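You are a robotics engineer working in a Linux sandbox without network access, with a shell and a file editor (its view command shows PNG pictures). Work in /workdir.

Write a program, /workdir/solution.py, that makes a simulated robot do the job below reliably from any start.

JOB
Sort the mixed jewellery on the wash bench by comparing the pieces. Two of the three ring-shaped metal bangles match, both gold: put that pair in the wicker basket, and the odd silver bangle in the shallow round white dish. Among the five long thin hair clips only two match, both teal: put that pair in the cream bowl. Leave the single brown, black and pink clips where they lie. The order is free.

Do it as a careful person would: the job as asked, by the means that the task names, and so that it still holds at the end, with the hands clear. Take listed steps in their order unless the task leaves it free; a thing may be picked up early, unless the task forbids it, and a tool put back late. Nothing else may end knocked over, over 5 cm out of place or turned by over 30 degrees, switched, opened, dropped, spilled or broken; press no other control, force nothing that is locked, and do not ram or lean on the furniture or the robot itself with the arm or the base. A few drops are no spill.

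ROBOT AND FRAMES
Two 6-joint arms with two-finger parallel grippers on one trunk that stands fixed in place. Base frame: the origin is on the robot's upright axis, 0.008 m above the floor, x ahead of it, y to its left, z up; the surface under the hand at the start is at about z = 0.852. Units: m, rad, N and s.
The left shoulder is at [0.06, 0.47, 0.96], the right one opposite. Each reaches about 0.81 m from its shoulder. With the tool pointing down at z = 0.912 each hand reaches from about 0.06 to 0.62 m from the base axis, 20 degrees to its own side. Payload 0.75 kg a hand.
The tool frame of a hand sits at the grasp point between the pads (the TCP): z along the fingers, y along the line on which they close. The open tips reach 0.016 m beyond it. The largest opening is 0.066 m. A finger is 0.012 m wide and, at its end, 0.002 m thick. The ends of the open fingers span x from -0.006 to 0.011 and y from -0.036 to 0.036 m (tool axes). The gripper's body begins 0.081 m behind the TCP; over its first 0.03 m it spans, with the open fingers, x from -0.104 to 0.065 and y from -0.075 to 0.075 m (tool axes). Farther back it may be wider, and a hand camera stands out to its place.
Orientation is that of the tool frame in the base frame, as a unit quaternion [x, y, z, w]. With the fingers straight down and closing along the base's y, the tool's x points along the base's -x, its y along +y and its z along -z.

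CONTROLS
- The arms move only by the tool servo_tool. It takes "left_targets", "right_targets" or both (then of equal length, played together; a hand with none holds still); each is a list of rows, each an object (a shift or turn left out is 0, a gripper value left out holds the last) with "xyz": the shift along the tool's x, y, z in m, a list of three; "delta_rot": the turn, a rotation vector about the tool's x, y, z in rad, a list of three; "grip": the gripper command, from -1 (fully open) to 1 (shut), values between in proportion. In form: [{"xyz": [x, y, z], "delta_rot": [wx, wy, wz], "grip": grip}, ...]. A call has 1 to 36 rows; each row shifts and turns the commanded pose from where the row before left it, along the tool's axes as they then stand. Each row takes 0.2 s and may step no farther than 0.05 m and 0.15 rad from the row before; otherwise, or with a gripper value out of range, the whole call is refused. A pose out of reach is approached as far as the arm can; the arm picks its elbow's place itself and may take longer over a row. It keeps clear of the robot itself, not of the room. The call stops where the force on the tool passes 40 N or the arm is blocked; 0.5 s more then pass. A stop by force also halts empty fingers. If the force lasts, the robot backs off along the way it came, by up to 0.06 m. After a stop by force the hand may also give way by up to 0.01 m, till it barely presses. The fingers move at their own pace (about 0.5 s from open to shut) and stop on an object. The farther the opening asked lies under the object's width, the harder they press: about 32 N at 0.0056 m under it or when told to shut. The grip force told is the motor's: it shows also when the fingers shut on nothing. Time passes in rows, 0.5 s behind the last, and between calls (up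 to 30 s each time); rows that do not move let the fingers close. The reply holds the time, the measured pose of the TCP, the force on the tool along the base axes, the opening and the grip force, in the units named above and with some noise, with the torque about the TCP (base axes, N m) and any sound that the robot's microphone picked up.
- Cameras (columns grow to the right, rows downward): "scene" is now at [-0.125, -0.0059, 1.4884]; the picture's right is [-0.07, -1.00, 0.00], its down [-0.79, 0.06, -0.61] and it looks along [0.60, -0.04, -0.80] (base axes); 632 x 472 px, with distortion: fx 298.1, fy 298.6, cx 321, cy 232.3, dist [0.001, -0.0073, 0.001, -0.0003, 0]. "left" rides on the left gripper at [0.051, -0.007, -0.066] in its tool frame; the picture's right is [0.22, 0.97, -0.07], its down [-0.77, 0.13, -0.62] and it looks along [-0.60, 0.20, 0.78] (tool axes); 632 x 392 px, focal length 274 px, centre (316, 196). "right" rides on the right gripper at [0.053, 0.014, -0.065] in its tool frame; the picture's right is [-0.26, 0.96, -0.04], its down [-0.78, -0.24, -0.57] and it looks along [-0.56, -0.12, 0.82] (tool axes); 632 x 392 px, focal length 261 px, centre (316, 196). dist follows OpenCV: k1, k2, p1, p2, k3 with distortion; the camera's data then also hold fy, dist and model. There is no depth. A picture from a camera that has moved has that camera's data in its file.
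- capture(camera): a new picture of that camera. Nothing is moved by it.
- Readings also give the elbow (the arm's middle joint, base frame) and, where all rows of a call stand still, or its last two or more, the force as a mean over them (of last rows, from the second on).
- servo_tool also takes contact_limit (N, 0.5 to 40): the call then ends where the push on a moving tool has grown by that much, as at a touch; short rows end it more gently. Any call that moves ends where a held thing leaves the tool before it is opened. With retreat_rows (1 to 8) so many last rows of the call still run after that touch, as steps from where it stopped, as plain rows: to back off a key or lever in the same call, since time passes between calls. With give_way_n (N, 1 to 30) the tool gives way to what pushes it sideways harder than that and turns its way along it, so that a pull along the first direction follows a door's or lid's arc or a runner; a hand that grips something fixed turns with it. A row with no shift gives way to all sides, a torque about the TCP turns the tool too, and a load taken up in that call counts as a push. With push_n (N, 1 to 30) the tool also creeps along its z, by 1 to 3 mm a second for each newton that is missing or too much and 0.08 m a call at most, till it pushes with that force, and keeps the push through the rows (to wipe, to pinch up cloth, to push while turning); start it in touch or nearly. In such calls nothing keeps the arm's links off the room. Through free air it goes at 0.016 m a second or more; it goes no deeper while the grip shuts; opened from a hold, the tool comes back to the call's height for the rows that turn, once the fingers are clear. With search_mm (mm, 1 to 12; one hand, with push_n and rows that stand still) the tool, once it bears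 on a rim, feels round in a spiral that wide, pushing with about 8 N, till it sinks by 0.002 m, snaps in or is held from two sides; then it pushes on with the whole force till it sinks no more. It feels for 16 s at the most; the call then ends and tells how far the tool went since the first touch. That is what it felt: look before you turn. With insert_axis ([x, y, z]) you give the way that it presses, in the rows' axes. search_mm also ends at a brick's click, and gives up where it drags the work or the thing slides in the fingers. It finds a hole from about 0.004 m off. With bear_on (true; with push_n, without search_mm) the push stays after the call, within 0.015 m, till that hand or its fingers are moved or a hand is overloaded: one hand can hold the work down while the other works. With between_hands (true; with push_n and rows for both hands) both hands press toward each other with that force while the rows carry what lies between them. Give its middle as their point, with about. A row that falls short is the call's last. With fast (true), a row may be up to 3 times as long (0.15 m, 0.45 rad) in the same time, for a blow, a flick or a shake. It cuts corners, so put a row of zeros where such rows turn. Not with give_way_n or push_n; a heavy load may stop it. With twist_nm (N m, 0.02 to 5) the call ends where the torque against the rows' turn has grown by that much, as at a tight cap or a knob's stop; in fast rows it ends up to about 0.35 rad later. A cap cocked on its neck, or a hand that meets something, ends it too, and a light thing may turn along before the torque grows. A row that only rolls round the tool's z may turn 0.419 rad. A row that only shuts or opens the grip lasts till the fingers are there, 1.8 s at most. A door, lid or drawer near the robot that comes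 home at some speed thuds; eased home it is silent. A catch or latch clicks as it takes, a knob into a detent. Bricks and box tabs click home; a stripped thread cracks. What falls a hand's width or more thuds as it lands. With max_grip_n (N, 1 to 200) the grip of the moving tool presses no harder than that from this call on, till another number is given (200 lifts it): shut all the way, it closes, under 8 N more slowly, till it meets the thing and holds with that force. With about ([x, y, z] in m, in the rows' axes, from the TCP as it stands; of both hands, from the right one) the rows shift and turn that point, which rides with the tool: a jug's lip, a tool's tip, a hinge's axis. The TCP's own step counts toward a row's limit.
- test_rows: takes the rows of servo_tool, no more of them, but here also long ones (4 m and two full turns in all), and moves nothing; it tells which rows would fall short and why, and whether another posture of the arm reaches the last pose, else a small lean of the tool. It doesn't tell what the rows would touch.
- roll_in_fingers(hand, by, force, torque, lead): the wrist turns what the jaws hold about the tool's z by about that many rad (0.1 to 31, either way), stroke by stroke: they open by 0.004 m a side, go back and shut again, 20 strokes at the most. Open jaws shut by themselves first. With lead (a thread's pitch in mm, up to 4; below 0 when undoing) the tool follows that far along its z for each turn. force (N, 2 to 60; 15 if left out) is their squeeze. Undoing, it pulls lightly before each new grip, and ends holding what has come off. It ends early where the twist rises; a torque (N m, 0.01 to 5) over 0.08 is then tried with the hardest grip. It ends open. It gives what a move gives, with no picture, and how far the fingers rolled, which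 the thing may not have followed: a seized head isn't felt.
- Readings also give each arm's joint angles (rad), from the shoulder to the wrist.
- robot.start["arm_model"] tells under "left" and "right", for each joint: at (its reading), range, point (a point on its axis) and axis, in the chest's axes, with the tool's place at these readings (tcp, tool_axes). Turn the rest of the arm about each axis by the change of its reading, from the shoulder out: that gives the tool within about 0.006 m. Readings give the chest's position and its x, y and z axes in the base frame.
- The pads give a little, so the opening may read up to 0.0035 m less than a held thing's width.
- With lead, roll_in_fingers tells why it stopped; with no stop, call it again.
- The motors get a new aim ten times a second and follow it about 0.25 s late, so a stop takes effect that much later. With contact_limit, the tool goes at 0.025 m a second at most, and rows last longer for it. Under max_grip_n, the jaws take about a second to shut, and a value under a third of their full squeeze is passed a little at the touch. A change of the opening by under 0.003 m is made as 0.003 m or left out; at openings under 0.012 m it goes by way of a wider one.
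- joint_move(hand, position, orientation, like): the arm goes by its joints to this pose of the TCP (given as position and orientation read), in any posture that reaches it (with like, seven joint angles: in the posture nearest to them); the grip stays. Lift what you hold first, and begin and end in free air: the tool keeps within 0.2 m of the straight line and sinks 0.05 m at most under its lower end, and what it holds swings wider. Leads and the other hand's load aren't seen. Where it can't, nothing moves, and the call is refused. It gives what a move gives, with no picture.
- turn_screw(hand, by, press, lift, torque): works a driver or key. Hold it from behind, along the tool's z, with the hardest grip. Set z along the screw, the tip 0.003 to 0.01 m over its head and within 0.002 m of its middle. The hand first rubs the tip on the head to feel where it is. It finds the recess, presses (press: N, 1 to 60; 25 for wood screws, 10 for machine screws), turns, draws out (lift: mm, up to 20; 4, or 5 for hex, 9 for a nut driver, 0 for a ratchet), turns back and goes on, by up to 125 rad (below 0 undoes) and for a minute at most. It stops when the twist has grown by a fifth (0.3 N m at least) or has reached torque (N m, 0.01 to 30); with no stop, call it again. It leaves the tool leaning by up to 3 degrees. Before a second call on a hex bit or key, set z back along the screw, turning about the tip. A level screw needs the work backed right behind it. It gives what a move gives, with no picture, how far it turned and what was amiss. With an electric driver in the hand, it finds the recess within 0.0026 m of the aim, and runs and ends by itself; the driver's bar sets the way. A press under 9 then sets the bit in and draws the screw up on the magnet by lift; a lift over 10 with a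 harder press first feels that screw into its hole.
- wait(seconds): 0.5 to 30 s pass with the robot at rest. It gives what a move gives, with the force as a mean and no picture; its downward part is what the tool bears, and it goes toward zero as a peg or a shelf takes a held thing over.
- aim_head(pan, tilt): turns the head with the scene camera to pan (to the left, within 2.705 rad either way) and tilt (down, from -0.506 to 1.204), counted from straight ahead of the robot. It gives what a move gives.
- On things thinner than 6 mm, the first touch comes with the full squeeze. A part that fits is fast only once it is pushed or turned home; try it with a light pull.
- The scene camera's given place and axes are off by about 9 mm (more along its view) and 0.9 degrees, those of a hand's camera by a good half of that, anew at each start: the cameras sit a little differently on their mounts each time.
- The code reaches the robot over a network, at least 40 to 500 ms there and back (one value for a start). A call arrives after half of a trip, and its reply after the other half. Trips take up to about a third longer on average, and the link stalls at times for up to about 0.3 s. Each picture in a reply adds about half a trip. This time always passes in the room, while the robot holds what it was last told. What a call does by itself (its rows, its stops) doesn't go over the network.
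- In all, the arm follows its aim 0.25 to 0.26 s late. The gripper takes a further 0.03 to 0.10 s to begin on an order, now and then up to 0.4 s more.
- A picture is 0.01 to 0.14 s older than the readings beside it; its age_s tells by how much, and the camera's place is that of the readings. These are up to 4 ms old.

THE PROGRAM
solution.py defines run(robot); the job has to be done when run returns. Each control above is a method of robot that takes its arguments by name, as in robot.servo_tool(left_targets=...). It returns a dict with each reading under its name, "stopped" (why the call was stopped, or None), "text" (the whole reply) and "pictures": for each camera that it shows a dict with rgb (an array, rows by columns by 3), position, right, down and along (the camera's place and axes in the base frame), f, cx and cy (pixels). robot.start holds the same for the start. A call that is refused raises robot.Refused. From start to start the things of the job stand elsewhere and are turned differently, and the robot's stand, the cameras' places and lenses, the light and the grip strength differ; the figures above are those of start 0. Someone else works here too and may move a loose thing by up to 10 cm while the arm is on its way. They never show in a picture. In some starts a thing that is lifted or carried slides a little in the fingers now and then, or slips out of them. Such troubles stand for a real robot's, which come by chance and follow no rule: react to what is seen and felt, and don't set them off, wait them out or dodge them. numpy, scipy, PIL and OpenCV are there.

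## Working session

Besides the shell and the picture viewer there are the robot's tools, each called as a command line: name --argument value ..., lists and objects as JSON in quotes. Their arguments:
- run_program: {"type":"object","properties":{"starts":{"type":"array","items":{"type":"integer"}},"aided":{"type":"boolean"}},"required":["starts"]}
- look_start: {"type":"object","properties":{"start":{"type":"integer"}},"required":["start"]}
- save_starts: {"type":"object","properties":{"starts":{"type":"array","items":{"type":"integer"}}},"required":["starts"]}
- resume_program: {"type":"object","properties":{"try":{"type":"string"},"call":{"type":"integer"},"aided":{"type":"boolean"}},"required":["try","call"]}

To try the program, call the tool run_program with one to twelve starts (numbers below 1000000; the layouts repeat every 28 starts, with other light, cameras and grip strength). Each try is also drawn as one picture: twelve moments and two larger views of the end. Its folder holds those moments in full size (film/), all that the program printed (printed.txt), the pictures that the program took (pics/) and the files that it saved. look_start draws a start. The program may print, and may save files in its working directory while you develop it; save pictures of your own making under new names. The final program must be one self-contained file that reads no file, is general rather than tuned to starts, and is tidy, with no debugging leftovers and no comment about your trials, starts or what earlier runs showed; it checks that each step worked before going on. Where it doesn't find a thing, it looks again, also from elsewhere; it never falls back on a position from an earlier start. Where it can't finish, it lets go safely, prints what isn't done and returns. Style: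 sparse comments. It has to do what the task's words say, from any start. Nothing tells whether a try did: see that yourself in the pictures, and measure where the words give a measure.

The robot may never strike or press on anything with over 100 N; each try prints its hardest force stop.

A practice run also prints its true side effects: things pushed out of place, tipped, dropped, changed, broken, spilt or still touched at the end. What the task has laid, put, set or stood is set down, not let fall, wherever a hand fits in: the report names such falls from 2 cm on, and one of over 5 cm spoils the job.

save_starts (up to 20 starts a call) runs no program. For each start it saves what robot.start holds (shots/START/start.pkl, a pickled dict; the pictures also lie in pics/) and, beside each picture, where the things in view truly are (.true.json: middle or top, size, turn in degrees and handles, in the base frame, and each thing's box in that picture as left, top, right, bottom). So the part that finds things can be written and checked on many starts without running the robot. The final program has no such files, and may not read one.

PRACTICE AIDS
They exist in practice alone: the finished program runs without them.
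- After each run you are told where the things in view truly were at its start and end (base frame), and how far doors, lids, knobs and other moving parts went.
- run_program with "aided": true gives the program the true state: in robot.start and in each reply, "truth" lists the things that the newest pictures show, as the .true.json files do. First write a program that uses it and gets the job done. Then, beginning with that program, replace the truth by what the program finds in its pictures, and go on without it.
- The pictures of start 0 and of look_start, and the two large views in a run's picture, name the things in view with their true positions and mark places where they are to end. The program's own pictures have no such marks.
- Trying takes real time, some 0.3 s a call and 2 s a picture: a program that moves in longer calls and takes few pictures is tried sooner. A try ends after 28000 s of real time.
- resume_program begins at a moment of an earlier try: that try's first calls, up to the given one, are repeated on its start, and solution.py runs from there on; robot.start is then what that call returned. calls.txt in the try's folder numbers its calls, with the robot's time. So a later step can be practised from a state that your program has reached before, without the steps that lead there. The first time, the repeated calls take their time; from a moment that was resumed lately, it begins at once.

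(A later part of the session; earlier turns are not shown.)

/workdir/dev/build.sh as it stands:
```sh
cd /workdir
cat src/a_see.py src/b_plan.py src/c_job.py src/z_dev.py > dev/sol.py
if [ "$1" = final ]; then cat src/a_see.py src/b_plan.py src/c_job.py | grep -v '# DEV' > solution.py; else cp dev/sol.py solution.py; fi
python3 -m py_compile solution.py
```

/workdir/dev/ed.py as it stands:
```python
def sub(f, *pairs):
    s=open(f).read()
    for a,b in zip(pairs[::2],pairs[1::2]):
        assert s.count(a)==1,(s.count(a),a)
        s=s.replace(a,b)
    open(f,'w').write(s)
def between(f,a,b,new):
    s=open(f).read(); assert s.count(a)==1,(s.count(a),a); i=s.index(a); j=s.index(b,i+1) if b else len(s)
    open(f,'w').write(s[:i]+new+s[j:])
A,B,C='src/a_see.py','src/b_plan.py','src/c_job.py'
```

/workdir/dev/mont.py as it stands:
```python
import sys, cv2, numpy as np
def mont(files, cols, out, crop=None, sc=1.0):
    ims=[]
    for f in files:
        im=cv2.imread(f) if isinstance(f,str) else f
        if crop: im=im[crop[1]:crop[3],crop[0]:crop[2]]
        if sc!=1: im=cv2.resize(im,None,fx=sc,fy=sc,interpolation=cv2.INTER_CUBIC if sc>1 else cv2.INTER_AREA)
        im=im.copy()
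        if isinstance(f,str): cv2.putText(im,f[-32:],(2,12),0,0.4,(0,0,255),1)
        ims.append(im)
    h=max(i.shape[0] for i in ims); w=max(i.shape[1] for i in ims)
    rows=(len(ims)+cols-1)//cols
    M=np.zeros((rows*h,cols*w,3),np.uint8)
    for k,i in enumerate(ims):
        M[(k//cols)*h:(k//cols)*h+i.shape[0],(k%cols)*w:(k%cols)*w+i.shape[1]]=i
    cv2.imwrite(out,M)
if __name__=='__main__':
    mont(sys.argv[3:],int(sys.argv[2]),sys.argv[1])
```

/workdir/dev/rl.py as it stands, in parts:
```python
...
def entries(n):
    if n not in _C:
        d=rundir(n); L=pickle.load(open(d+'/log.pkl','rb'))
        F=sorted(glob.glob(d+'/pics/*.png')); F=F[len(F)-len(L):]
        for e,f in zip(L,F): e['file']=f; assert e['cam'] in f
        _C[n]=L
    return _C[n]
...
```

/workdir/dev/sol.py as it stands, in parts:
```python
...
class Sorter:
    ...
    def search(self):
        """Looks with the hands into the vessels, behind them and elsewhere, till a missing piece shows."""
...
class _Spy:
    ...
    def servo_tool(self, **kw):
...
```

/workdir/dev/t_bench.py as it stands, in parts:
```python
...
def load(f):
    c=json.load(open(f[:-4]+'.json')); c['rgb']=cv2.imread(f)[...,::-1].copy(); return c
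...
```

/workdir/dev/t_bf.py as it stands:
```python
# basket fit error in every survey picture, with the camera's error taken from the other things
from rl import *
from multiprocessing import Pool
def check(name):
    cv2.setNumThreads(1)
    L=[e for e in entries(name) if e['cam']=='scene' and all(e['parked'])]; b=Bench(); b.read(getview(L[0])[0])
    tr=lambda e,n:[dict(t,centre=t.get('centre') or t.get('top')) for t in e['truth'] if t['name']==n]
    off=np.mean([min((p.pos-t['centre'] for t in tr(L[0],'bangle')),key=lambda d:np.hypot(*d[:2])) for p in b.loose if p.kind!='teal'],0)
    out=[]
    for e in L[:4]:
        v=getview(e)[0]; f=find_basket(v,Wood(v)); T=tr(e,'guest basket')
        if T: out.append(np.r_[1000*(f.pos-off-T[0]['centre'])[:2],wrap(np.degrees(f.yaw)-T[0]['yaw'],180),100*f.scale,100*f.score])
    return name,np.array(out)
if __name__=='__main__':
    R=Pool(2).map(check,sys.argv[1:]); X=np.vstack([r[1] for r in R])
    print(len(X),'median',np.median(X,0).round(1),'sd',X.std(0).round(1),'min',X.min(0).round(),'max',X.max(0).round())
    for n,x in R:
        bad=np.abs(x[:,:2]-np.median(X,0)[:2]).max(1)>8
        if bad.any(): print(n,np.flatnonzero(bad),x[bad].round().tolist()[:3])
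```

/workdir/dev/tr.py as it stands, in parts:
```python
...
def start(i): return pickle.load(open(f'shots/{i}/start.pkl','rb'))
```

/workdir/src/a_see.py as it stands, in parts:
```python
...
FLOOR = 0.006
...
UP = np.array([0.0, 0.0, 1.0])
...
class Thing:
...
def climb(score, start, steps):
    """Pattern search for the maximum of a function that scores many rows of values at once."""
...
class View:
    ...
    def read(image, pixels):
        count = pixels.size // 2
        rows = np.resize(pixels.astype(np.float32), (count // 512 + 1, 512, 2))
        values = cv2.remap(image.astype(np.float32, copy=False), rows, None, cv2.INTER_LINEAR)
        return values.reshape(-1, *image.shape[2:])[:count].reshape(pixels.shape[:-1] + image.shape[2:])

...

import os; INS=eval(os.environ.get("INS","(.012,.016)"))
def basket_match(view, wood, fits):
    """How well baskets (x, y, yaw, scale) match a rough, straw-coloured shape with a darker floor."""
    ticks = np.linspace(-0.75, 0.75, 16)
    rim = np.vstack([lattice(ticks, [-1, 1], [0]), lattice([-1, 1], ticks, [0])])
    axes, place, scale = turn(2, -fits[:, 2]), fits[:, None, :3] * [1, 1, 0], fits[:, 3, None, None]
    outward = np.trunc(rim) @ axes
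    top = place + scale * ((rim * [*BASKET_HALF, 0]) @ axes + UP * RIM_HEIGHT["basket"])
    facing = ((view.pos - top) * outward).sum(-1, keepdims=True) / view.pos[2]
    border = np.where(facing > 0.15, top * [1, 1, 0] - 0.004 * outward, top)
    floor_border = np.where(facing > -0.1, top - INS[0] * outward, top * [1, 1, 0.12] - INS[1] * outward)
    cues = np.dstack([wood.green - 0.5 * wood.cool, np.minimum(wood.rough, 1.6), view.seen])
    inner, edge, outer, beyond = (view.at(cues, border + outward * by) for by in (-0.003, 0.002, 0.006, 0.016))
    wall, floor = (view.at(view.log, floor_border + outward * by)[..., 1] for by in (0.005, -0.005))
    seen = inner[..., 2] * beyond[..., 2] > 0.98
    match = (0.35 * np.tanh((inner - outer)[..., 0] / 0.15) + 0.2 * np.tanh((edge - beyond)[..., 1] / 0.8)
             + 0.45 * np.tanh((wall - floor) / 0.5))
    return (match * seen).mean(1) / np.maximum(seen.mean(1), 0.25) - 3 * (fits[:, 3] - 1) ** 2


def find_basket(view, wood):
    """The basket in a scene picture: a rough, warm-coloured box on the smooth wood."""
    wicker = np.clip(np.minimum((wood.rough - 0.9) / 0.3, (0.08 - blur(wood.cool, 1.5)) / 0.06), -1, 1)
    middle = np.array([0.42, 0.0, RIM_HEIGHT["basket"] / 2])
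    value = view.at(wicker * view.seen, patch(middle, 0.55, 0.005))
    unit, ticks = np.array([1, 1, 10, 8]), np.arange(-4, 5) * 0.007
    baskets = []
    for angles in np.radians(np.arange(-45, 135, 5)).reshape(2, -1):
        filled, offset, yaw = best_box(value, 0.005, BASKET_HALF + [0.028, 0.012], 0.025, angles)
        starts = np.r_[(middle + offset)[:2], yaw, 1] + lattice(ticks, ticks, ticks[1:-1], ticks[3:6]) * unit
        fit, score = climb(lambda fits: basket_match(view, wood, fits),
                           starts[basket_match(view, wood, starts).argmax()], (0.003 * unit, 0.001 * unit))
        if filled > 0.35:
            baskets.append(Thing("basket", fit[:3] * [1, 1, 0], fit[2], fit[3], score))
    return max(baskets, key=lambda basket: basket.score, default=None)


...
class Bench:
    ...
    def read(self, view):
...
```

```bash
cd /workdir && python3 - <<'E'
import sys; sys.path.insert(0,'dev')
from ed import *
sub(A,'import os; INS=eval(os.environ.get("INS","(.012,.016)"))\n','',
'np.where(facing > -0.1, top - INS[0] * outward, top * [1, 1, 0.12] - INS[1] * outward)','np.where(facing > -0.1, top, top * [1, 1, 0] + UP * FLOOR) - 0.008 * outward',
'''        fit, score = climb(lambda fits: basket_match(view, wood, fits),
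                           starts[basket_match(view, wood, starts).argmax()], (0.003 * unit, 0.001 * unit))
        if filled > 0.35:
            baskets.append(Thing("basket", fit[:3] * [1, 1, 0], fit[2], fit[3], score))
''','''        for band in np.split(starts, 3) if filled > 0.35 else ():
            fit, score = climb(lambda fits: basket_match(view, wood, fits),
                               band[basket_match(view, wood, band).argmax()], (0.003 * unit, 0.001 * unit))
            baskets.append(Thing("basket", fit[:3] * [1, 1, 0], fit[2], fit[3], score))
''')
sub('dev/t_bf.py','100*f.scale,',"100*f.scale*.2/(T[0]['size'][0] if 'top' in T[0] else np.nan),")
s=open('dev/t_bf.py').read().replace('np.median','np.nanmedian').replace('X.std(0)','np.nanstd(X,0)').replace('X.min(0)','np.nanmin(X,0)').replace('X.max(0)','np.nanmax(X,0)'); open('dev/t_bf.py','w').write(s)
E
sh dev/build.sh; python3 dev/t_bf.py $(cat dev/R.txt) 2>&1 | head -3; python3 -c "
import sys; sys.path.insert(0,'dev')
from rl import *
for n in ('19:29','19:43','19:47','19:39','19:41'): print([{k:t[k] for k in t if k in('size','foot_top_z')} for t in [e for e in entries(n) if e['cam']=='scene'][0]['truth'] if t['name']=='guest basket'])"
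```

```text
164 median [  0.5  -2.2   0.3 104.8  64.2] sd [2.4 1.8 0.7 1.9 6.9] min [ -7.  -6.  -1. 100.  46.] max [  5.   3.   2. 108.  82.]
[{'size': [0.2, 0.139]}]
[{'size': [0.193, 0.134]}]
[{'size': [0.193, 0.134]}]
[{'size': [0.191, 0.132]}]
[{'size': [0.208, 0.145]}]
```

```bash
cd /workdir && cat > solution.py <<'E'
import numpy as np
from scipy.spatial.transform import Rotation
def run(robot):
    r = robot.start
    print(sorted(r))
    for d in ([.004, -.0025, 0], [.004, -.0025, 0], [.004, -.004, 0], [0, 0, 0], [-.01, .01, 0.0]):
        R = Rotation.from_quat(r["left_orientation"]).as_matrix()
        r = robot.servo_tool(left_targets=[{"xyz": (np.array(d) @ R).tolist()}])
        print(r["stopped"], r["left_position"], r["left_joint angles"][3], [l for l in r["text"].split("\n") if not l.startswith(("left_", "right_", "chest", "head", "t:"))])
E
```

```text
(no output)
```

resume_program --try "019_start39" --call 228

```text
start 39: the program ran to its end; ended at 299 s after 5 calls; force stops 0; side effects: bangle silver is still touched; picture: runs/020_start39/film.png
truly, at the start (base frame, m): bangle middle [0.431, 0.194, 0.867], turned -109.0 degrees; guest basket top [0.374, 0.06, 0.867], turned 6.0 degrees; bangle middle [0.297, 0.27, 0.867], turned -134.0 degrees; hair clip middle [0.511, -0.198, 0.863], turned 28.0 degrees; salts bowl top [0.377, -0.131, 0.866], turned -158.0 degrees; hair clip middle [0.368, -0.302, 0.863], turned -135.0 degrees; bangle middle [0.506, -0.118, 0.867], turned -85.0 degrees; spare soap dish top [0.557, 0.079, 0.866], turned -94.0 degrees; hair clip middle [0.356, -0.438, 0.863], turned 165.0 degrees; hair clip middle [0.417, 0.412, 0.863], turned 81.0 degrees; hair clip middle [0.268, -0.148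, 0.863], turned 111.0 degrees; salts bowl middle [0.377, -0.131, 0.889], turned -158.0 degrees; hair clip jaw middle [0.269, -0.151, 0.871], turned to -0.0 degrees (shut 0.0, open 19.0); guest basket middle [0.374, 0.06, 0.886], turned 6.0 degrees; hair clip jaw middle [0.37, -0.3, 0.871], turned to -0.0 degrees (shut 0.0, open 19.0); hair clip jaw middle [0.509, -0.2, 0.871], turned to -0.0 degrees (shut 0.0, open 19.0)
truly, at the end (base frame, m): bangle middle [0.341, 0.047, 0.873], turned -140.0 degrees; guest basket top [0.374, 0.06, 0.867], turned 6.0 degrees; bangle middle [0.42, 0.074, 0.873], turned -171.0 degrees; hair clip middle [0.378, -0.13, 0.889], turned 41.0 degrees; salts bowl top [0.377, -0.131, 0.866], turned -158.0 degrees; hair clip middle [0.377, -0.129, 0.901], turned -63.0 degrees; bangle middle [0.506, -0.116, 0.867], turned -84.0 degrees; spare soap dish top [0.557, 0.079, 0.866], turned -94.0 degrees; hair clip middle [0.356, -0.438, 0.863], turned 165.0 degrees; hair clip middle [0.268, -0.148, 0.863], turned 111.0 degrees; toothbrush beaker middle [0.656, -0.039, 0.905], turned -86.0 degrees; toothbrush middle [0.597, -0.19, 0.87], turned -86.0 degrees; salts bowl middle [0.377, -0.131, 0.889], turned -158.0 degrees; hair clip jaw middle [0.377, -0.126, 0.909], turned to -0.0 degrees (shut 0.0, open 19.0); hair clip jaw middle [0.375, -0.133, 0.897], turned to -0.0 degrees (shut 0.0, open 19.0); spare soap dish middle [0.557, 0.079, 0.875], turned -94.0 degrees
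truly, parts that move: hair clip jaw turns from 0 (shut) to 19 (open) degrees: -0 at the start, -0 to -0 on the way, -0 at the end; hair clip jaw turns from 0 (shut) to 19 (open) degrees: -0 at the start, -0 to -0 on the way, -0 at the end; hair clip jaw turns from 0 (shut) to 19 (open) degrees: -0 at the start, -0 to -0 on the way, -0 at the end; hair clip jaw turns from 0 (shut) to 19 (open) degrees: -0 at the start, -0 to -0 on the way, -0 at the end; hair clip jaw turns from 0 (shut) to 19 (open) degrees: -0 at the start, -0 to -0 on the way, -0 at the end; soap blanks drawer slides from 0 (shut) to 328 (open) mm: 0 at the start, 0 to 0 on the way, 0 at the end; hair clip jaw turns from 0 (shut) to 19 (open) degrees: -0 at the start, -0 to -0 on the way, -0 at the end; hair clip jaw turns from 0 (shut) to 19 (open) degrees: -0 at the start, -0 to -0 on the way, -0 at the end
['arm_model', 'chest axes', 'chest position', 'head pan, tilt', 'left hand out of reach, approached as far as the arm can', "left joints allow a turn about the tool's z of", 'left_elbow', 'left_grasp_force', 'left_joint angles', 'left_opening', 'left_orientation', 'left_position', 'left_wrist_force', 'left_wrist_torque', 'pictures', 'right_elbow', 'right_grasp_force', 'right_joint angles', 'right_opening', 'right_orientation', 'right_position', 'right_wrist_force', 'right_wrist_torque', 'stopped', 't', 'text']
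None [0.519, -0.0973, 0.9062] 0.251 ['left hand out of reach, approached as far as the arm can: row 1 (row 1: joint 2 at its end (1 is at the shoulder); short by 0.005 m and 0.0 rad)', "left joints allow a turn about the tool's z of: [3.142, -2.793]"]
None [0.519, -0.0976, 0.9053] 0.241 ['left hand out of reach, approached as far as the arm can: row 1 (row 1: joint 2 at its end (1 is at the shoulder); short by 0.005 m and 0.0 rad)', "left joints allow a turn about the tool's z of: [3.142, -2.793]"]
None [0.519, -0.0976, 0.9053] 0.241 ['left hand out of reach, approached as far as the arm can: row 1 (row 1: joint 2 at its end (1 is at the shoulder); short by 0.005 m and 0.0 rad)', "left joints allow a turn about the tool's z of: [3.142, -2.793]"]
None [0.519, -0.0976, 0.9053] 0.241 ["left joints allow a turn about the tool's z of: [3.142, -2.793]"]
None [0.5097, -0.0874, 0.8831] 0.599 ["left joints allow a turn about the tool's z of: [3.142, -2.793]"]
```

```bash
cd /workdir && python3 - <<'E'
import pickle,numpy as np
np.set_printoptions(precision=3,suppress=True,linewidth=200)
st=pickle.load(open('shots/11/start.pkl','rb')); m=st['arm_model']['left']
for k in m: print(k,np.array(m[k]).round(3).tolist())
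E
sh dev/build.sh; cat dev/sol.py > solution.py; cat >> solution.py <<'E'

def run(robot):
    r = robot.start
    print(r["left_joint angles"], r["left_elbow"])
    model = r["arm_model"]["left"]
    sh, el, wr = np.array(model["point"])[[1, 3, 5]]
    S = sh + r["chest position"]; span = np.linalg.norm(el - sh) + np.linalg.norm(wr - el); hand = np.linalg.norm(model["tcp"] - wr)
    R = Rotation.from_quat(r["left_orientation"]).as_matrix(); p = np.array(r["left_position"])
    w = p - hand * R[:, 2] - S
    print("span", span, "wrist", w, np.linalg.norm(w))
    u = w * [1, 1, 0] / np.hypot(*w[:2])
    for dz in (0.1, 0.05, 0.02, 0, -0.02, -0.04):
        out = []
        for dr in (-0.03, -0.02, -0.01, -0.005, 0.0, 0.005, 0.01, 0.02):
            t = robot.test_rows(left_targets=[{"xyz": ((u * dr + UP * dz) @ R).tolist()}])["text"]
            import re
            m = re.search(r"(joint \d[^;]*|[^;:(]*); short by ([\d.]+)", t)
            out.append("%d:%s" % (1000 * (np.linalg.norm(w + u * dr + UP * dz) - span), (m.group(1)[:9] + m.group(2)) if m else "ok"))
        print(dz, *out)
    print(t)
E
```

```text
at [1.043, 0.201, 0.0, 1.168, 0.002, 1.785, 1.043]
range [[-3.054, 3.054], [-1.815, 1.222], [0.0, 0.0], [0.035, 3.107], [-3.054, 3.054], [-1.833, 2.199], [-3.054, 3.054]]
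point [[0.06, 0.47, -0.048], [0.06, 0.47, 0.0], [0.06, 0.47, 0.0], [0.12, 0.368, 0.282], [0.218, 0.198, 0.322], [0.268, 0.114, 0.342], [0.267, 0.115, 0.237]]
axis [[0.0, 0.0, -1.0], [0.864, 0.503, 0.0], [0.0, 0.0, 0.0], [0.864, 0.503, 0.0], [-0.493, 0.847, -0.2], [0.864, 0.503, -0.002], [0.008, -0.01, 1.0]]Traceback (most recent call last):
  File "<stdin>", line 4, in <module>
numpy._core._exceptions._UFuncOutputCastingError: Cannot cast ufunc 'multiply' output from dtype('float64') to dtype('bool') with casting rule 'same_kind'
```

resume_program --try "019_start39" --call 228

```text
start 39: the program ran to its end; ended at 310 s after 48 calls; force stops 0; side effects: the hand isn't clear of bangle silver; picture: runs/021_start39/film.png
truly, at the start (base frame, m): bangle middle [0.431, 0.194, 0.867], turned -109.0 degrees; guest basket top [0.374, 0.06, 0.867], turned 6.0 degrees; bangle middle [0.297, 0.27, 0.867], turned -134.0 degrees; hair clip middle [0.511, -0.198, 0.863], turned 28.0 degrees; salts bowl top [0.377, -0.131, 0.866], turned -158.0 degrees; hair clip middle [0.368, -0.302, 0.863], turned -135.0 degrees; bangle middle [0.506, -0.118, 0.867], turned -85.0 degrees; spare soap dish top [0.557, 0.079, 0.866], turned -94.0 degrees; hair clip middle [0.356, -0.438, 0.863], turned 165.0 degrees; hair clip middle [0.417, 0.412, 0.863], turned 81.0 degrees; hair clip middle [0.268, -0.148, 0.863], turned 111.0 degrees; salts bowl middle [0.377, -0.131, 0.889], turned -158.0 degrees; hair clip jaw middle [0.269, -0.151, 0.871], turned to -0.0 degrees (shut 0.0, open 19.0); guest basket middle [0.374, 0.06, 0.886], turned 6.0 degrees; hair clip jaw middle [0.37, -0.3, 0.871], turned to -0.0 degrees (shut 0.0, open 19.0); hair clip jaw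 middle [0.509, -0.2, 0.871], turned to -0.0 degrees (shut 0.0, open 19.0)
truly, at the end (base frame, m): bangle middle [0.341, 0.047, 0.873], turned -140.0 degrees; guest basket top [0.374, 0.06, 0.867], turned 6.0 degrees; bangle middle [0.42, 0.074, 0.873], turned -171.0 degrees; hair clip middle [0.378, -0.13, 0.889], turned 41.0 degrees; salts bowl top [0.377, -0.131, 0.866], turned -158.0 degrees; hair clip middle [0.377, -0.129, 0.901], turned -63.0 degrees; bangle middle [0.506, -0.118, 0.867], turned -85.0 degrees; hair clip middle [0.356, -0.438, 0.863], turned 165.0 degrees; hair clip middle [0.268, -0.148, 0.863], turned 111.0 degrees; toothbrush beaker middle [0.656, -0.039, 0.905], turned -86.0 degrees; toothbrush middle [0.597, -0.19, 0.87], turned -86.0 degrees; hair clip jaw middle [0.377, -0.126, 0.909], turned to -0.0 degrees (shut 0.0, open 19.0); toothbrush middle [0.627, -0.188, 0.87], turned -86.0 degrees; salts bowl middle [0.377, -0.131, 0.889], turned -158.0 degrees; hair clip jaw middle [0.375, -0.133, 0.897], turned to -0.0 degrees (shut 0.0, open 19.0); spare soap dish middle [0.557, 0.079, 0.875], turned -94.0 degrees
truly, parts that move: hair clip jaw turns from 0 (shut) to 19 (open) degrees: -0 at the start, -0 to -0 on the way, -0 at the end; hair clip jaw turns from 0 (shut) to 19 (open) degrees: -0 at the start, -0 to -0 on the way, -0 at the end; hair clip jaw turns from 0 (shut) to 19 (open) degrees: -0 at the start, -0 to -0 on the way, -0 at the end; hair clip jaw turns from 0 (shut) to 19 (open) degrees: -0 at the start, -0 to -0 on the way, -0 at the end; hair clip jaw turns from 0 (shut) to 19 (open) degrees: -0 at the start, -0 to -0 on the way, -0 at the end
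[0.878, 1.189, 0.0, 0.25, 0.056, 0.983, 0.133] [0.252, 0.239, 1.0169]
span 0.6058525561171939 wrist [ 0.382  -0.4598  0.0965] 0.6055129213015972
0.1 -5:ok 4: the arm 0.022 13: the arm 0.079 18: the arm 0.09 23:joint 2 a0.09 28:joint 2 a0.09 32:joint 2 a0.096 42:joint 2 a0.1
0.05 -19:ok -9:ok 0:ok 4: the arm 0.025 9:joint 2 a0.041 14: the arm 0.043 19:joint 2 a0.048 29:joint 2 a0.053
0.02 -26:ok -16:ok -6:ok -1:ok 3:joint 2 a0.011 8:joint 2 a0.019 12:joint 2 a0.022 22:joint 2 a0.028
0 -29:ok -20:ok -10:ok -5:ok 0:ok 4:joint 2 a0.005 9:joint 2 a0.01 19:joint 2 a0.02
-0.02 -32:ok -23:ok -13:ok -8:ok -3:ok 1:joint 2 a0.005 6:joint 2 a0.017 16:joint 2 a0.026
-0.04 -35:ok -25:ok -15:ok -10:ok -5:ok 0:ok 4:joint 2 a0.026 14:joint 2 a0.039
left hand would fall short: row 1 (row 1: joint 2 at its end (1 is at the shoulder); short by 0.039 m and 0.0 rad; no clear posture reaches the last pose from here; it does with the tool turned by [-0.367, -0.367, 0.07] rad about the base axes)
```

```bash
cd /workdir && cat src/b_plan.py
```

```text
HOVER = 0.028
STAND_OFF = 0.08


@dataclass
class Hold:
    """How a piece sits in the hand: its pose seen from the fingertips, in tool axes."""
    kind: str
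    pitch: float
    offset: np.ndarray

    def points(self):
        return outline(Thing(self.kind, np.zeros(3))) @ (turn(1, self.pitch) @ DOWN).T + self.offset


@dataclass
class Grasp:
    arm: "Arm"
    tip: np.ndarray  # in the piece's frame, as are the axes
    axes: np.ndarray
    opening: float
    hold: Hold
    cost: float

    def pose(self, piece):
        return piece.pos + turn(2, piece.yaw) @ self.tip, turn(2, piece.yaw) @ self.axes


class Space:
    """Signed distance to all that stands on the bench around a place."""

    def __init__(self, heights, middle):
        points = patch(middle * [1, 1, 0], 0.2, CELL)
        heights = heights[cell_of(points)]
        solid = np.where(heights > FLOOR + 0.001, heights, -1)[..., None] > CELL * np.arange(64)
        solid[0, 0, 0] = True
        self.corner = points[0, 0]
        self.field = CELL * np.where(solid, 0.5 - ndimage.distance_transform_edt(solid),
                                     ndimage.distance_transform_edt(~solid) - 0.5).astype(np.float32)

    def clearance(self, tips, axes, points):
        index = (tips[:, :, None] + axes @ points.T - self.corner[:, None]) / CELL
        return ndimage.map_coordinates(self.field, index.swapaxes(0, 1), order=1, cval=0.1).min(1)


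def crowding(clearance):
    return (np.maximum(0, 0.012 - clearance) / 0.006) ** 2 + 0.4 * np.maximum(0, 1 - clearance / 0.03)


def tool_axes(yaw, pitch, roll):
    """Fingers down, pitched about their closing line (camera underneath) and rolled across it."""
    return turn(2, yaw) @ DOWN @ turn(0, roll) @ turn(1, -pitch)


def stand_off(tip, axes):
    """Where the hand waits and its camera has a good view of the place."""
    return tip - STAND_OFF * axes[..., 2] + 0.022 * axes[..., 0] * [1, 1, 0] + 0.012 * UP


def plan_release(arm, hold, start_axes, spots, space):
    """The cheapest pose (cost, tip, axes) from which a held piece settles on one of the spots."""
    ring = hold.kind != "teal"
    yaw, slope, roll, lift, spot = lattice(
        np.radians(np.arange(0, 360, 15)), np.radians([0, -8, 8]), np.radians([0, -8, 8, -16, 16]),
        [0.002, 0.006, 0.010, 0.014, 0.020], np.arange(len(spots))).T
    axes = tool_axes(yaw, hold.pitch + slope, roll)
    fall = lift + (RING_OUT * np.hypot(slope, roll) if ring else 0.3 * CLIP_LENGTH * np.abs(slope))
    tips = spots[spot.astype(int)] + UP * fall[:, None] - axes @ hold.offset
    cost = arm.approach_strain(tips, axes) + (fall / 0.009) ** 2 + (np.hypot(slope, roll) / 0.4) ** 2
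    cost += (0.05 if ring else 0.4) * (3 - (axes * start_axes).sum((1, 2)))
    body, piece = arm.body(release_opening(hold.kind)), hold.points()
    best = (np.inf, None, None)
    order = np.argsort(cost)
    for batch in np.array_split(order, len(order) // 400 + 1):
        if cost[batch[0]] >= best[0]:
            break
        room = np.minimum(space.clearance(tips[batch], axes[batch], body),
                          space.clearance(tips[batch], axes[batch], piece) + 0.006)
        total = cost[batch] + crowding(room)
        if total.min() < best[0]:
            best = (total.min(), tips[batch[total.argmin()]], axes[batch[total.argmin()]])
    return best


def grasp_options(arm, piece, space):
    """The cheapest grasp for each way of holding a piece: a bangle by its wall, a clip across its middle."""
    ring = piece.kind != "teal"
    yaw, roll = lattice(np.radians(np.arange(0, 360, 15 if ring else 180)), np.radians([0, -8, 8, -16, 16, -24, 24])).T
    offsets = lattice([0], [-RING_MID, RING_MID], [0]) if ring else lattice(np.arange(-2, 4) * 0.01, [0], [0])
    frame = turn(2, piece.yaw)
    options = []
    for offset, pitch in itertools.product(offsets, np.radians([0, -10, 10, -20, 20, 28, 35, 41, 47])):
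        axes = tool_axes(yaw, pitch + 0 * yaw, roll)
        # A pitched finger bears on a bangle's wall behind its tip.
        to_piece = offset - [0.008 * np.sin(pitch) * ring, 0, 0]
        corner = 0.005 * abs(np.sin(pitch))
        # A clip is held by its thin lower plate, of which leaning fingers get less.
        leaning = ((pitch / 0.65) ** 2 + (roll / 0.3) ** 2) * (1 if ring else 4)
        grasps = []
        for opening in ((0.026, 0.020) if ring else (0.032, 0.023)):
            rise = corner + (opening / 2 + 0.002) * np.abs(np.sin(roll))
            lateral = np.outer((rise - 0.006) * np.tan(roll), [0, 1, 0])
            tips = (turn(2, yaw) @ (lateral - to_piece)[..., None])[..., 0] + UP * rise[:, None]
            placed, turned, body = piece.pos + tips @ frame.T, frame @ axes, arm.body(opening)
            room = np.min([space.clearance(at, turned, body)
                           for at in (placed, placed + HOVER * UP, stand_off(placed, turned))], 0)
            room = np.minimum(room, placed[:, 2] + (turned[:, 2] @ body[body[:, 2] < -0.06].T).min(1))
            cost = (arm.approach_strain(placed, turned) + crowding(room) + leaning
                    + (offset[0] / 0.02) ** 2 + 0.5 * (opening < 0.025))
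            hold = Hold(piece.kind, pitch, turn(1, pitch) @ DOWN @ (to_piece - UP * corner))
            grasps.append(Grasp(arm, tips[cost.argmin()], axes[cost.argmin()], opening, hold, cost.min()))
        options.append(min(grasps, key=lambda grasp: grasp.cost))
    return [grasp for grasp in options if np.isfinite(grasp.cost)]


def plan_transfer(arms, piece, spots, heights):
    """The grasp that is cheapest together with its release on one of the spots, or None."""
    here, there = Space(heights, piece.pos), Space(heights, spots.mean(0))
    options = [grasp for arm in arms for grasp in grasp_options(arm, piece, here)]
    best = None
    for grasp in sorted(options, key=lambda grasp: grasp.cost):
        if best and grasp.cost >= best.cost:
            break
        grasp.cost += plan_release(grasp.arm, grasp.hold, grasp.pose(piece)[1], spots, there)[0]
        if grasp.cost < (best.cost if best else np.inf):
            best = grasp
    return best


def way_out(piece, heights):
    """The direction that takes a piece away from what it nearly touches, or zero if it lies free."""
    room = CELL * ndimage.distance_transform_edt(heights <= FLOOR)
    points, ways = outline(piece), circle(16)
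    nearness = np.exp(-room[cell_of(points + 0.01 * ways[:, None])] / 0.008).sum(1)
    return ways[nearness.argmin()] * (room[cell_of(points)].min() < 0.014)


def release_opening(kind):
    return 0.020 if kind == "teal" else 0.014


def resting_spots(vessel, occupied):
    """Where a piece may come to rest in a vessel; the first of a pair leaves room for the second."""
    if vessel.kind == "basket":
        local = lattice(np.array([-0.04, 0.04]) * vessel.scale, [0, -0.012, 0.012], [FLOOR])
        return vessel.pos + local @ turn(2, vessel.yaw).T
    if vessel.kind == "bowl":
        return vessel.pos + UP * CLIP_REST["bowl"] + (circle(6) * 0.011 if occupied else np.zeros((1, 3)))
    return vessel.pos[None] + UP * (FLOOR if vessel.kind == "dish" else 0.0)


class Blocked(Exception):
    """A move ended before its goal."""


class Arm:
    """One arm, moved by the point between its fingertips, in the bench frame."""

    def __init__(self, robot, side, origin):
        self.robot, self.side, self.origin = robot, side, origin
        model = robot.start["arm_model"][side]
        shoulder, elbow, wrist = np.array(model["point"])[[1, 3, 5]]
        self.shoulder = shoulder + robot.start["chest position"]
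        self.span = np.linalg.norm(elbow - shoulder) + np.linalg.norm(wrist - elbow)
        self.hand = np.linalg.norm(model["tcp"] - wrist) + TIP[2]
        self.note(robot.start)
        self.aim = (self.tcp, self.axes)
        camera = View(robot.start["pictures"][side], 0)
        self.camera_axes = camera.axes @ self.axes
        self.camera_pos = (camera.pos - self.tcp) @ self.axes
        self.camera_shift = np.zeros(3)
        self.hold = None
        self.parked = False
        self.calibrated = False
        self.failed_poses = []

    def note(self, reply):
        self.tcp = np.array(reply[self.side + "_position"])
        self.axes = Rotation.from_quat(reply[self.side + "_orientation"]).as_matrix()
        self.opening = reply[self.side + "_opening"]
        self.elbow = np.array(reply[self.side + "_elbow"])
        self.push = reply[self.side + "_wrist_force"][2]

    @property
    def tip(self):
        return self.tcp + self.axes @ TIP - self.origin

    @property
    def aimed_tip(self):
        return self.aim[0] + self.aim[1] @ TIP - self.origin

    def body(self, opening):
        """Points on the hand's surface in tool axes, seen from between the fingertips."""
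        parts = []
        for back in (0, 0.007, 0.014, 0.022, 0.031, 0.042, 0.054, 0.07):
            width, thickness = min(0.005 + 0.36 * back, 0.026), min(0.002 + 0.45 * back, 0.027)
            parts.append(lattice([-width, 0, width], np.array([-1, 1]) * (opening / 2 + thickness), [-back]))
            parts.append(lattice([-width, width], np.array([-1, 1]) * (opening / 2 + 0.08 * back), [-back]))
        camera = self.camera_pos + self.camera_shift - 0.009 * self.camera_axes[2] - TIP
        parts += [lattice([-0.023, 0.02], np.linspace(-0.075, 0.075, 7), [-0.092]),
                  lattice([-0.035, 0.032], np.linspace(-0.075, 0.075, 5), [-0.118]),
                  lattice([-0.11, -0.085, -0.06], [-0.025, 0.025], [-0.112]),
                  lattice([-0.035, 0.035], [-0.035, 0.035], [-0.16, -0.21]),
                  camera + lattice(*[[-0.009, 0.009]] * 3) @ self.camera_axes]
        return np.vstack(parts)

    def hulls(self):
        """Point sets whose hulls hold the fingers, the hand, the forearm and what is held."""
        body = self.body(self.opening)
        parts = [body[body[:, 2] > -0.071], body[body[:, 2] < -0.069]] + ([self.hold.points()] if self.hold else [])
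        joints = np.array([self.tip - self.hand * self.axes[:, 2], self.elbow - self.origin])
        return [self.tip + part @ self.axes.T for part in parts] + [np.vstack(joints[:, None] + lattice(*[[-0.03, 0.03]] * 3))]

    def to_wrist(self, tips, axes):
        return tips + self.origin - self.hand * axes[..., 2] - self.shoulder

    def strain(self, tips, axes):
        """Cost of poses for the arm: it grows toward the joints' limits and is infinite beyond."""
        wrist = self.to_wrist(tips, axes)
        stretch = np.linalg.norm(wrist, axis=1)
        heading = np.arctan2(wrist[:, 1], wrist[:, 0])
        slope = np.arcsin(wrist[:, 2] / stretch) - np.arccos(np.minimum(stretch / self.span, 1))
        forearm = (turn(2, heading) @ turn(1, -slope))[..., 0]
        bend = np.arccos(np.clip((forearm * axes[..., 2]).sum(1), -1, 1))
        hinge = np.cross(forearm, axes[..., 2])
        twist = np.abs(np.arctan2((hinge * axes[..., 0]).sum(1), (hinge * axes[..., 1]).sum(1)))
        able = (stretch < self.span - 0.008) & (bend > 0.3) & (bend < 2.1) & (twist < 2.7)
        return np.where(able, (np.maximum(0, stretch - self.span + 0.06) / 0.03) ** 2 + 0.08 * twist ** 2, np.inf)

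    def approach_strain(self, tips, axes):
        cost = np.maximum(self.strain(tips + HOVER * UP, axes), self.strain(stand_off(tips, axes), axes))
        for tip, failed in self.failed_poses:
            cost += 3.0 * (apart(tips, tip) < 0.02) * ((axes * failed).sum((1, 2)) > 2.95)
        return cost

    def coordinates(self, tip, axes):
        """A pose as tip, lean and yaw, with the yaw on the side that the wrist can turn to."""
        hinge = np.cross(-UP, axes[:, 2])
        lean = hinge * np.arccos(np.clip(-axes[2, 2], -1, 1)) / max(np.linalg.norm(hinge), 1e-9)
        level = Rotation.from_rotvec(-lean).as_matrix() @ axes @ DOWN
        wrist = self.to_wrist(tip, axes)
        heading = np.arctan2(wrist[1], wrist[0])
        return np.r_[tip, lean, heading + wrap(np.arctan2(level[1, 0], level[0, 0]) - heading)]

    def within_reach(self, tip, axes):
        wrist = self.to_wrist(tip, axes)
        farthest = np.sqrt(max((self.span - 0.006) ** 2 - wrist[2] ** 2, 0.01))
        return tip - wrist * [1, 1, 0] * max(0.0, 1 - farthest / np.hypot(*wrist[:2]))

    def send(self, poses, opening=None, **options):
        rows = []
        for tip, axes in poses:
            tcp = tip + self.origin - axes @ TIP
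            spin = Rotation.from_matrix(self.aim[1].T @ axes).as_rotvec()
            count = int(max(np.linalg.norm(tcp - self.aim[0]) / 0.045, np.linalg.norm(spin) / 0.148)) + 1
            for k in range(count):
                facing = self.aim[1] @ Rotation.from_rotvec(spin * k / count).as_matrix()
                rows.append({"xyz": ((tcp - self.aim[0]) @ facing / count).tolist(), "delta_rot": (spin / count).tolist()})
            self.aim = (tcp, axes)
        if opening is not None:
            rows = [dict(row, grip=float(np.clip(1 - 2 * opening / FULL_OPEN, -1, 1))) for row in rows]
        self.parked = False
        for first in range(0, len(rows), 36):
            try:
                reply = self.robot.servo_tool(**{self.side + "_targets": rows[first:first + 36]}, **options)
                self.note(reply)
            except self.robot.Refused as refusal:
                reply = {"stopped": f"refused: {refusal}"}
            if reply["stopped"]:
                self.aim = (self.tcp, self.axes)
                raise Blocked(reply["stopped"])

    def move(self, tip, axes, opening=None, over=None, margin=0.028, step=0.03):
        """Goes straight to a pose, or, given a height map, over whatever stands in the way."""
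        start, end = self.coordinates(self.aimed_tip, self.aim[1]), self.coordinates(tip, axes)
        count = int(max(np.linalg.norm((end - start)[:3]) / step, np.linalg.norm((end - start)[3:]) / 0.13)) + 1
        path = np.linspace(start, end, count + 1)
        tips, turns = path[:, :3], Rotation.from_rotvec(path[:, 3:6]).as_matrix() @ turn(2, path[:, 6]) @ DOWN
        poses = list(zip(tips, turns))[1:]
        if over is not None:
            body = self.body(max(self.opening, opening or 0))
            points = tips[:, None] + np.vstack([body, self.hold.points() if self.hold else body]) @ turns.swapaxes(1, 2)
            lift = (cv2.dilate(over, disc(0.012 / CELL))[cell_of(points)] + margin - points[..., 2]).max(1)
            lift = np.maximum(ndimage.maximum_filter1d(lift, 3), 0)
            if lift.any():
                poses = list(zip(tips + UP * lift[:, None], turns)) + poses[-1:]
        self.send([(self.within_reach(*pose), pose[1]) for pose in poses], opening)

    def shift(self, by, opening=None):
        self.send([(self.aimed_tip + by, self.aim[1])], opening)

    def ease(self, by):
        """Aims above where the hand is: a few millimetres end its pressing, a centimetre just lifts it."""
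        self.send([(self.tip + UP * by, self.axes)])

    def centre(self, tip):
        """Works off the sideways lag of the soft joints."""
        for _ in range(3):
            error = (tip - self.tip) * [1, 1, 0]
            if np.linalg.norm(error) < 0.0015 or apart(self.aimed_tip + error, tip) > 0.02:
                break
            self.shift(error)

    def lower(self, tip, beyond, relief=0.004):
        """Steps down to a place, or as far beyond it; tells whether it met something, and then just touches it."""
        stalled, free_push = 0.0, None
        for _ in range(30):
            height = self.tip[2]
            if height < tip[2] - beyond + 0.001:
                break
            step = float(np.clip(height - tip[2] - 0.005, 0.0025, 0.008))
            drift = np.clip(0.6 * (tip - self.tip) * [1, 1, 0], -0.002, 0.002) * (stalled == 0 and apart(tip, self.tip) > 0.0015)
            self.shift(drift - UP * step)
            sunk = height - self.tip[2]
            if sunk > 0.5 * step and (free_push is None or self.push < free_push + 6):
                stalled, free_push = 0.0, self.push
                continue
            stalled += max(step - sunk, 0.001)
            if free_push is None:
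                met = stalled > 0.018 or self.push > 22
            else:
                met = stalled > 0.008 or self.push - free_push > (3 if stalled > 0.0035 else 9)
            if met:
                self.ease(relief)
                return True
        return False

    def withdraw(self, all_the_way=True):
        tip, axes = np.r_[self.aimed_tip[:2], self.tip[2]], self.aim[1]
        path = [tip + UP * height for height in (0.012, 0.024, HOVER + 0.01)]
        if all_the_way:
            path.extend(np.linspace(path[-1], stand_off(tip, axes) + 0.01 * UP, 4)[1:])
        self.send([(self.within_reach(point, axes), axes) for point in path])

    def grip(self, opening, force=200):
        """Opens or shuts the fingers, lifting them a little if they catch."""
        for _ in range(3):
            try:
                return self.send([(self.aimed_tip, self.aim[1])] * 2, opening, max_grip_n=force)
            except Blocked:
                self.ease(0.01)

    def take(self, width):
        """Shuts the fingers with their tips on the surface, for a deep hold; tells whether they hold that width."""
        self.grip(width + 0.006, force=5)
        self.lower(self.tip - 0.002 * UP, 0.008, relief=-0.002)
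        self.grip(0.0)
        for relief in (0.004, 0.012):
            if self.opening > width + 0.0045:
                self.ease(relief)
                self.grip(0.0)
        dev("shut", self.opening)  # DEV
        return 0.4 * width < self.opening < width + 0.008

    def look(self):
        """A hand camera picture in the bench frame, with the fingers and what they hold masked."""
        picture = self.robot.capture(camera=self.side)["pictures"][self.side]
        view = View(picture, self.axes @ self.camera_shift - self.origin)
        self.tcp = np.array(picture["position"]) - self.axes @ self.camera_pos
        view = view.hiding([self.tcp - self.origin + ((FINGER + [0, self.opening / 2, 0]) * [1, side, 1]) @ self.axes.T
                            for side in (1, -1)], 4)
        return view.hiding([self.tip + self.hold.points() @ self.axes.T], 8) if self.hold else view

    def calibrate(self):
        """Finds how the hand camera really sits from where it sees the open fingers."""
        best = 0.0
        for _ in range(3):
            self.grip(FULL_OPEN)
            view = View(self.robot.capture(camera=self.side)["pictures"][self.side], 0)
            shift, score = camera_error(view, self.tcp, self.axes, self.opening)
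            dev("calibrate", self.side, shift, score)  # DEV
            if score > best:
                best, self.camera_shift, self.camera_pos = score, shift, (view.pos - self.tcp) @ self.axes
            if score > 0.4:
                break
            self.shift(np.array([0.03, 0.0, 0.0]))
        self.calibrated = True
```

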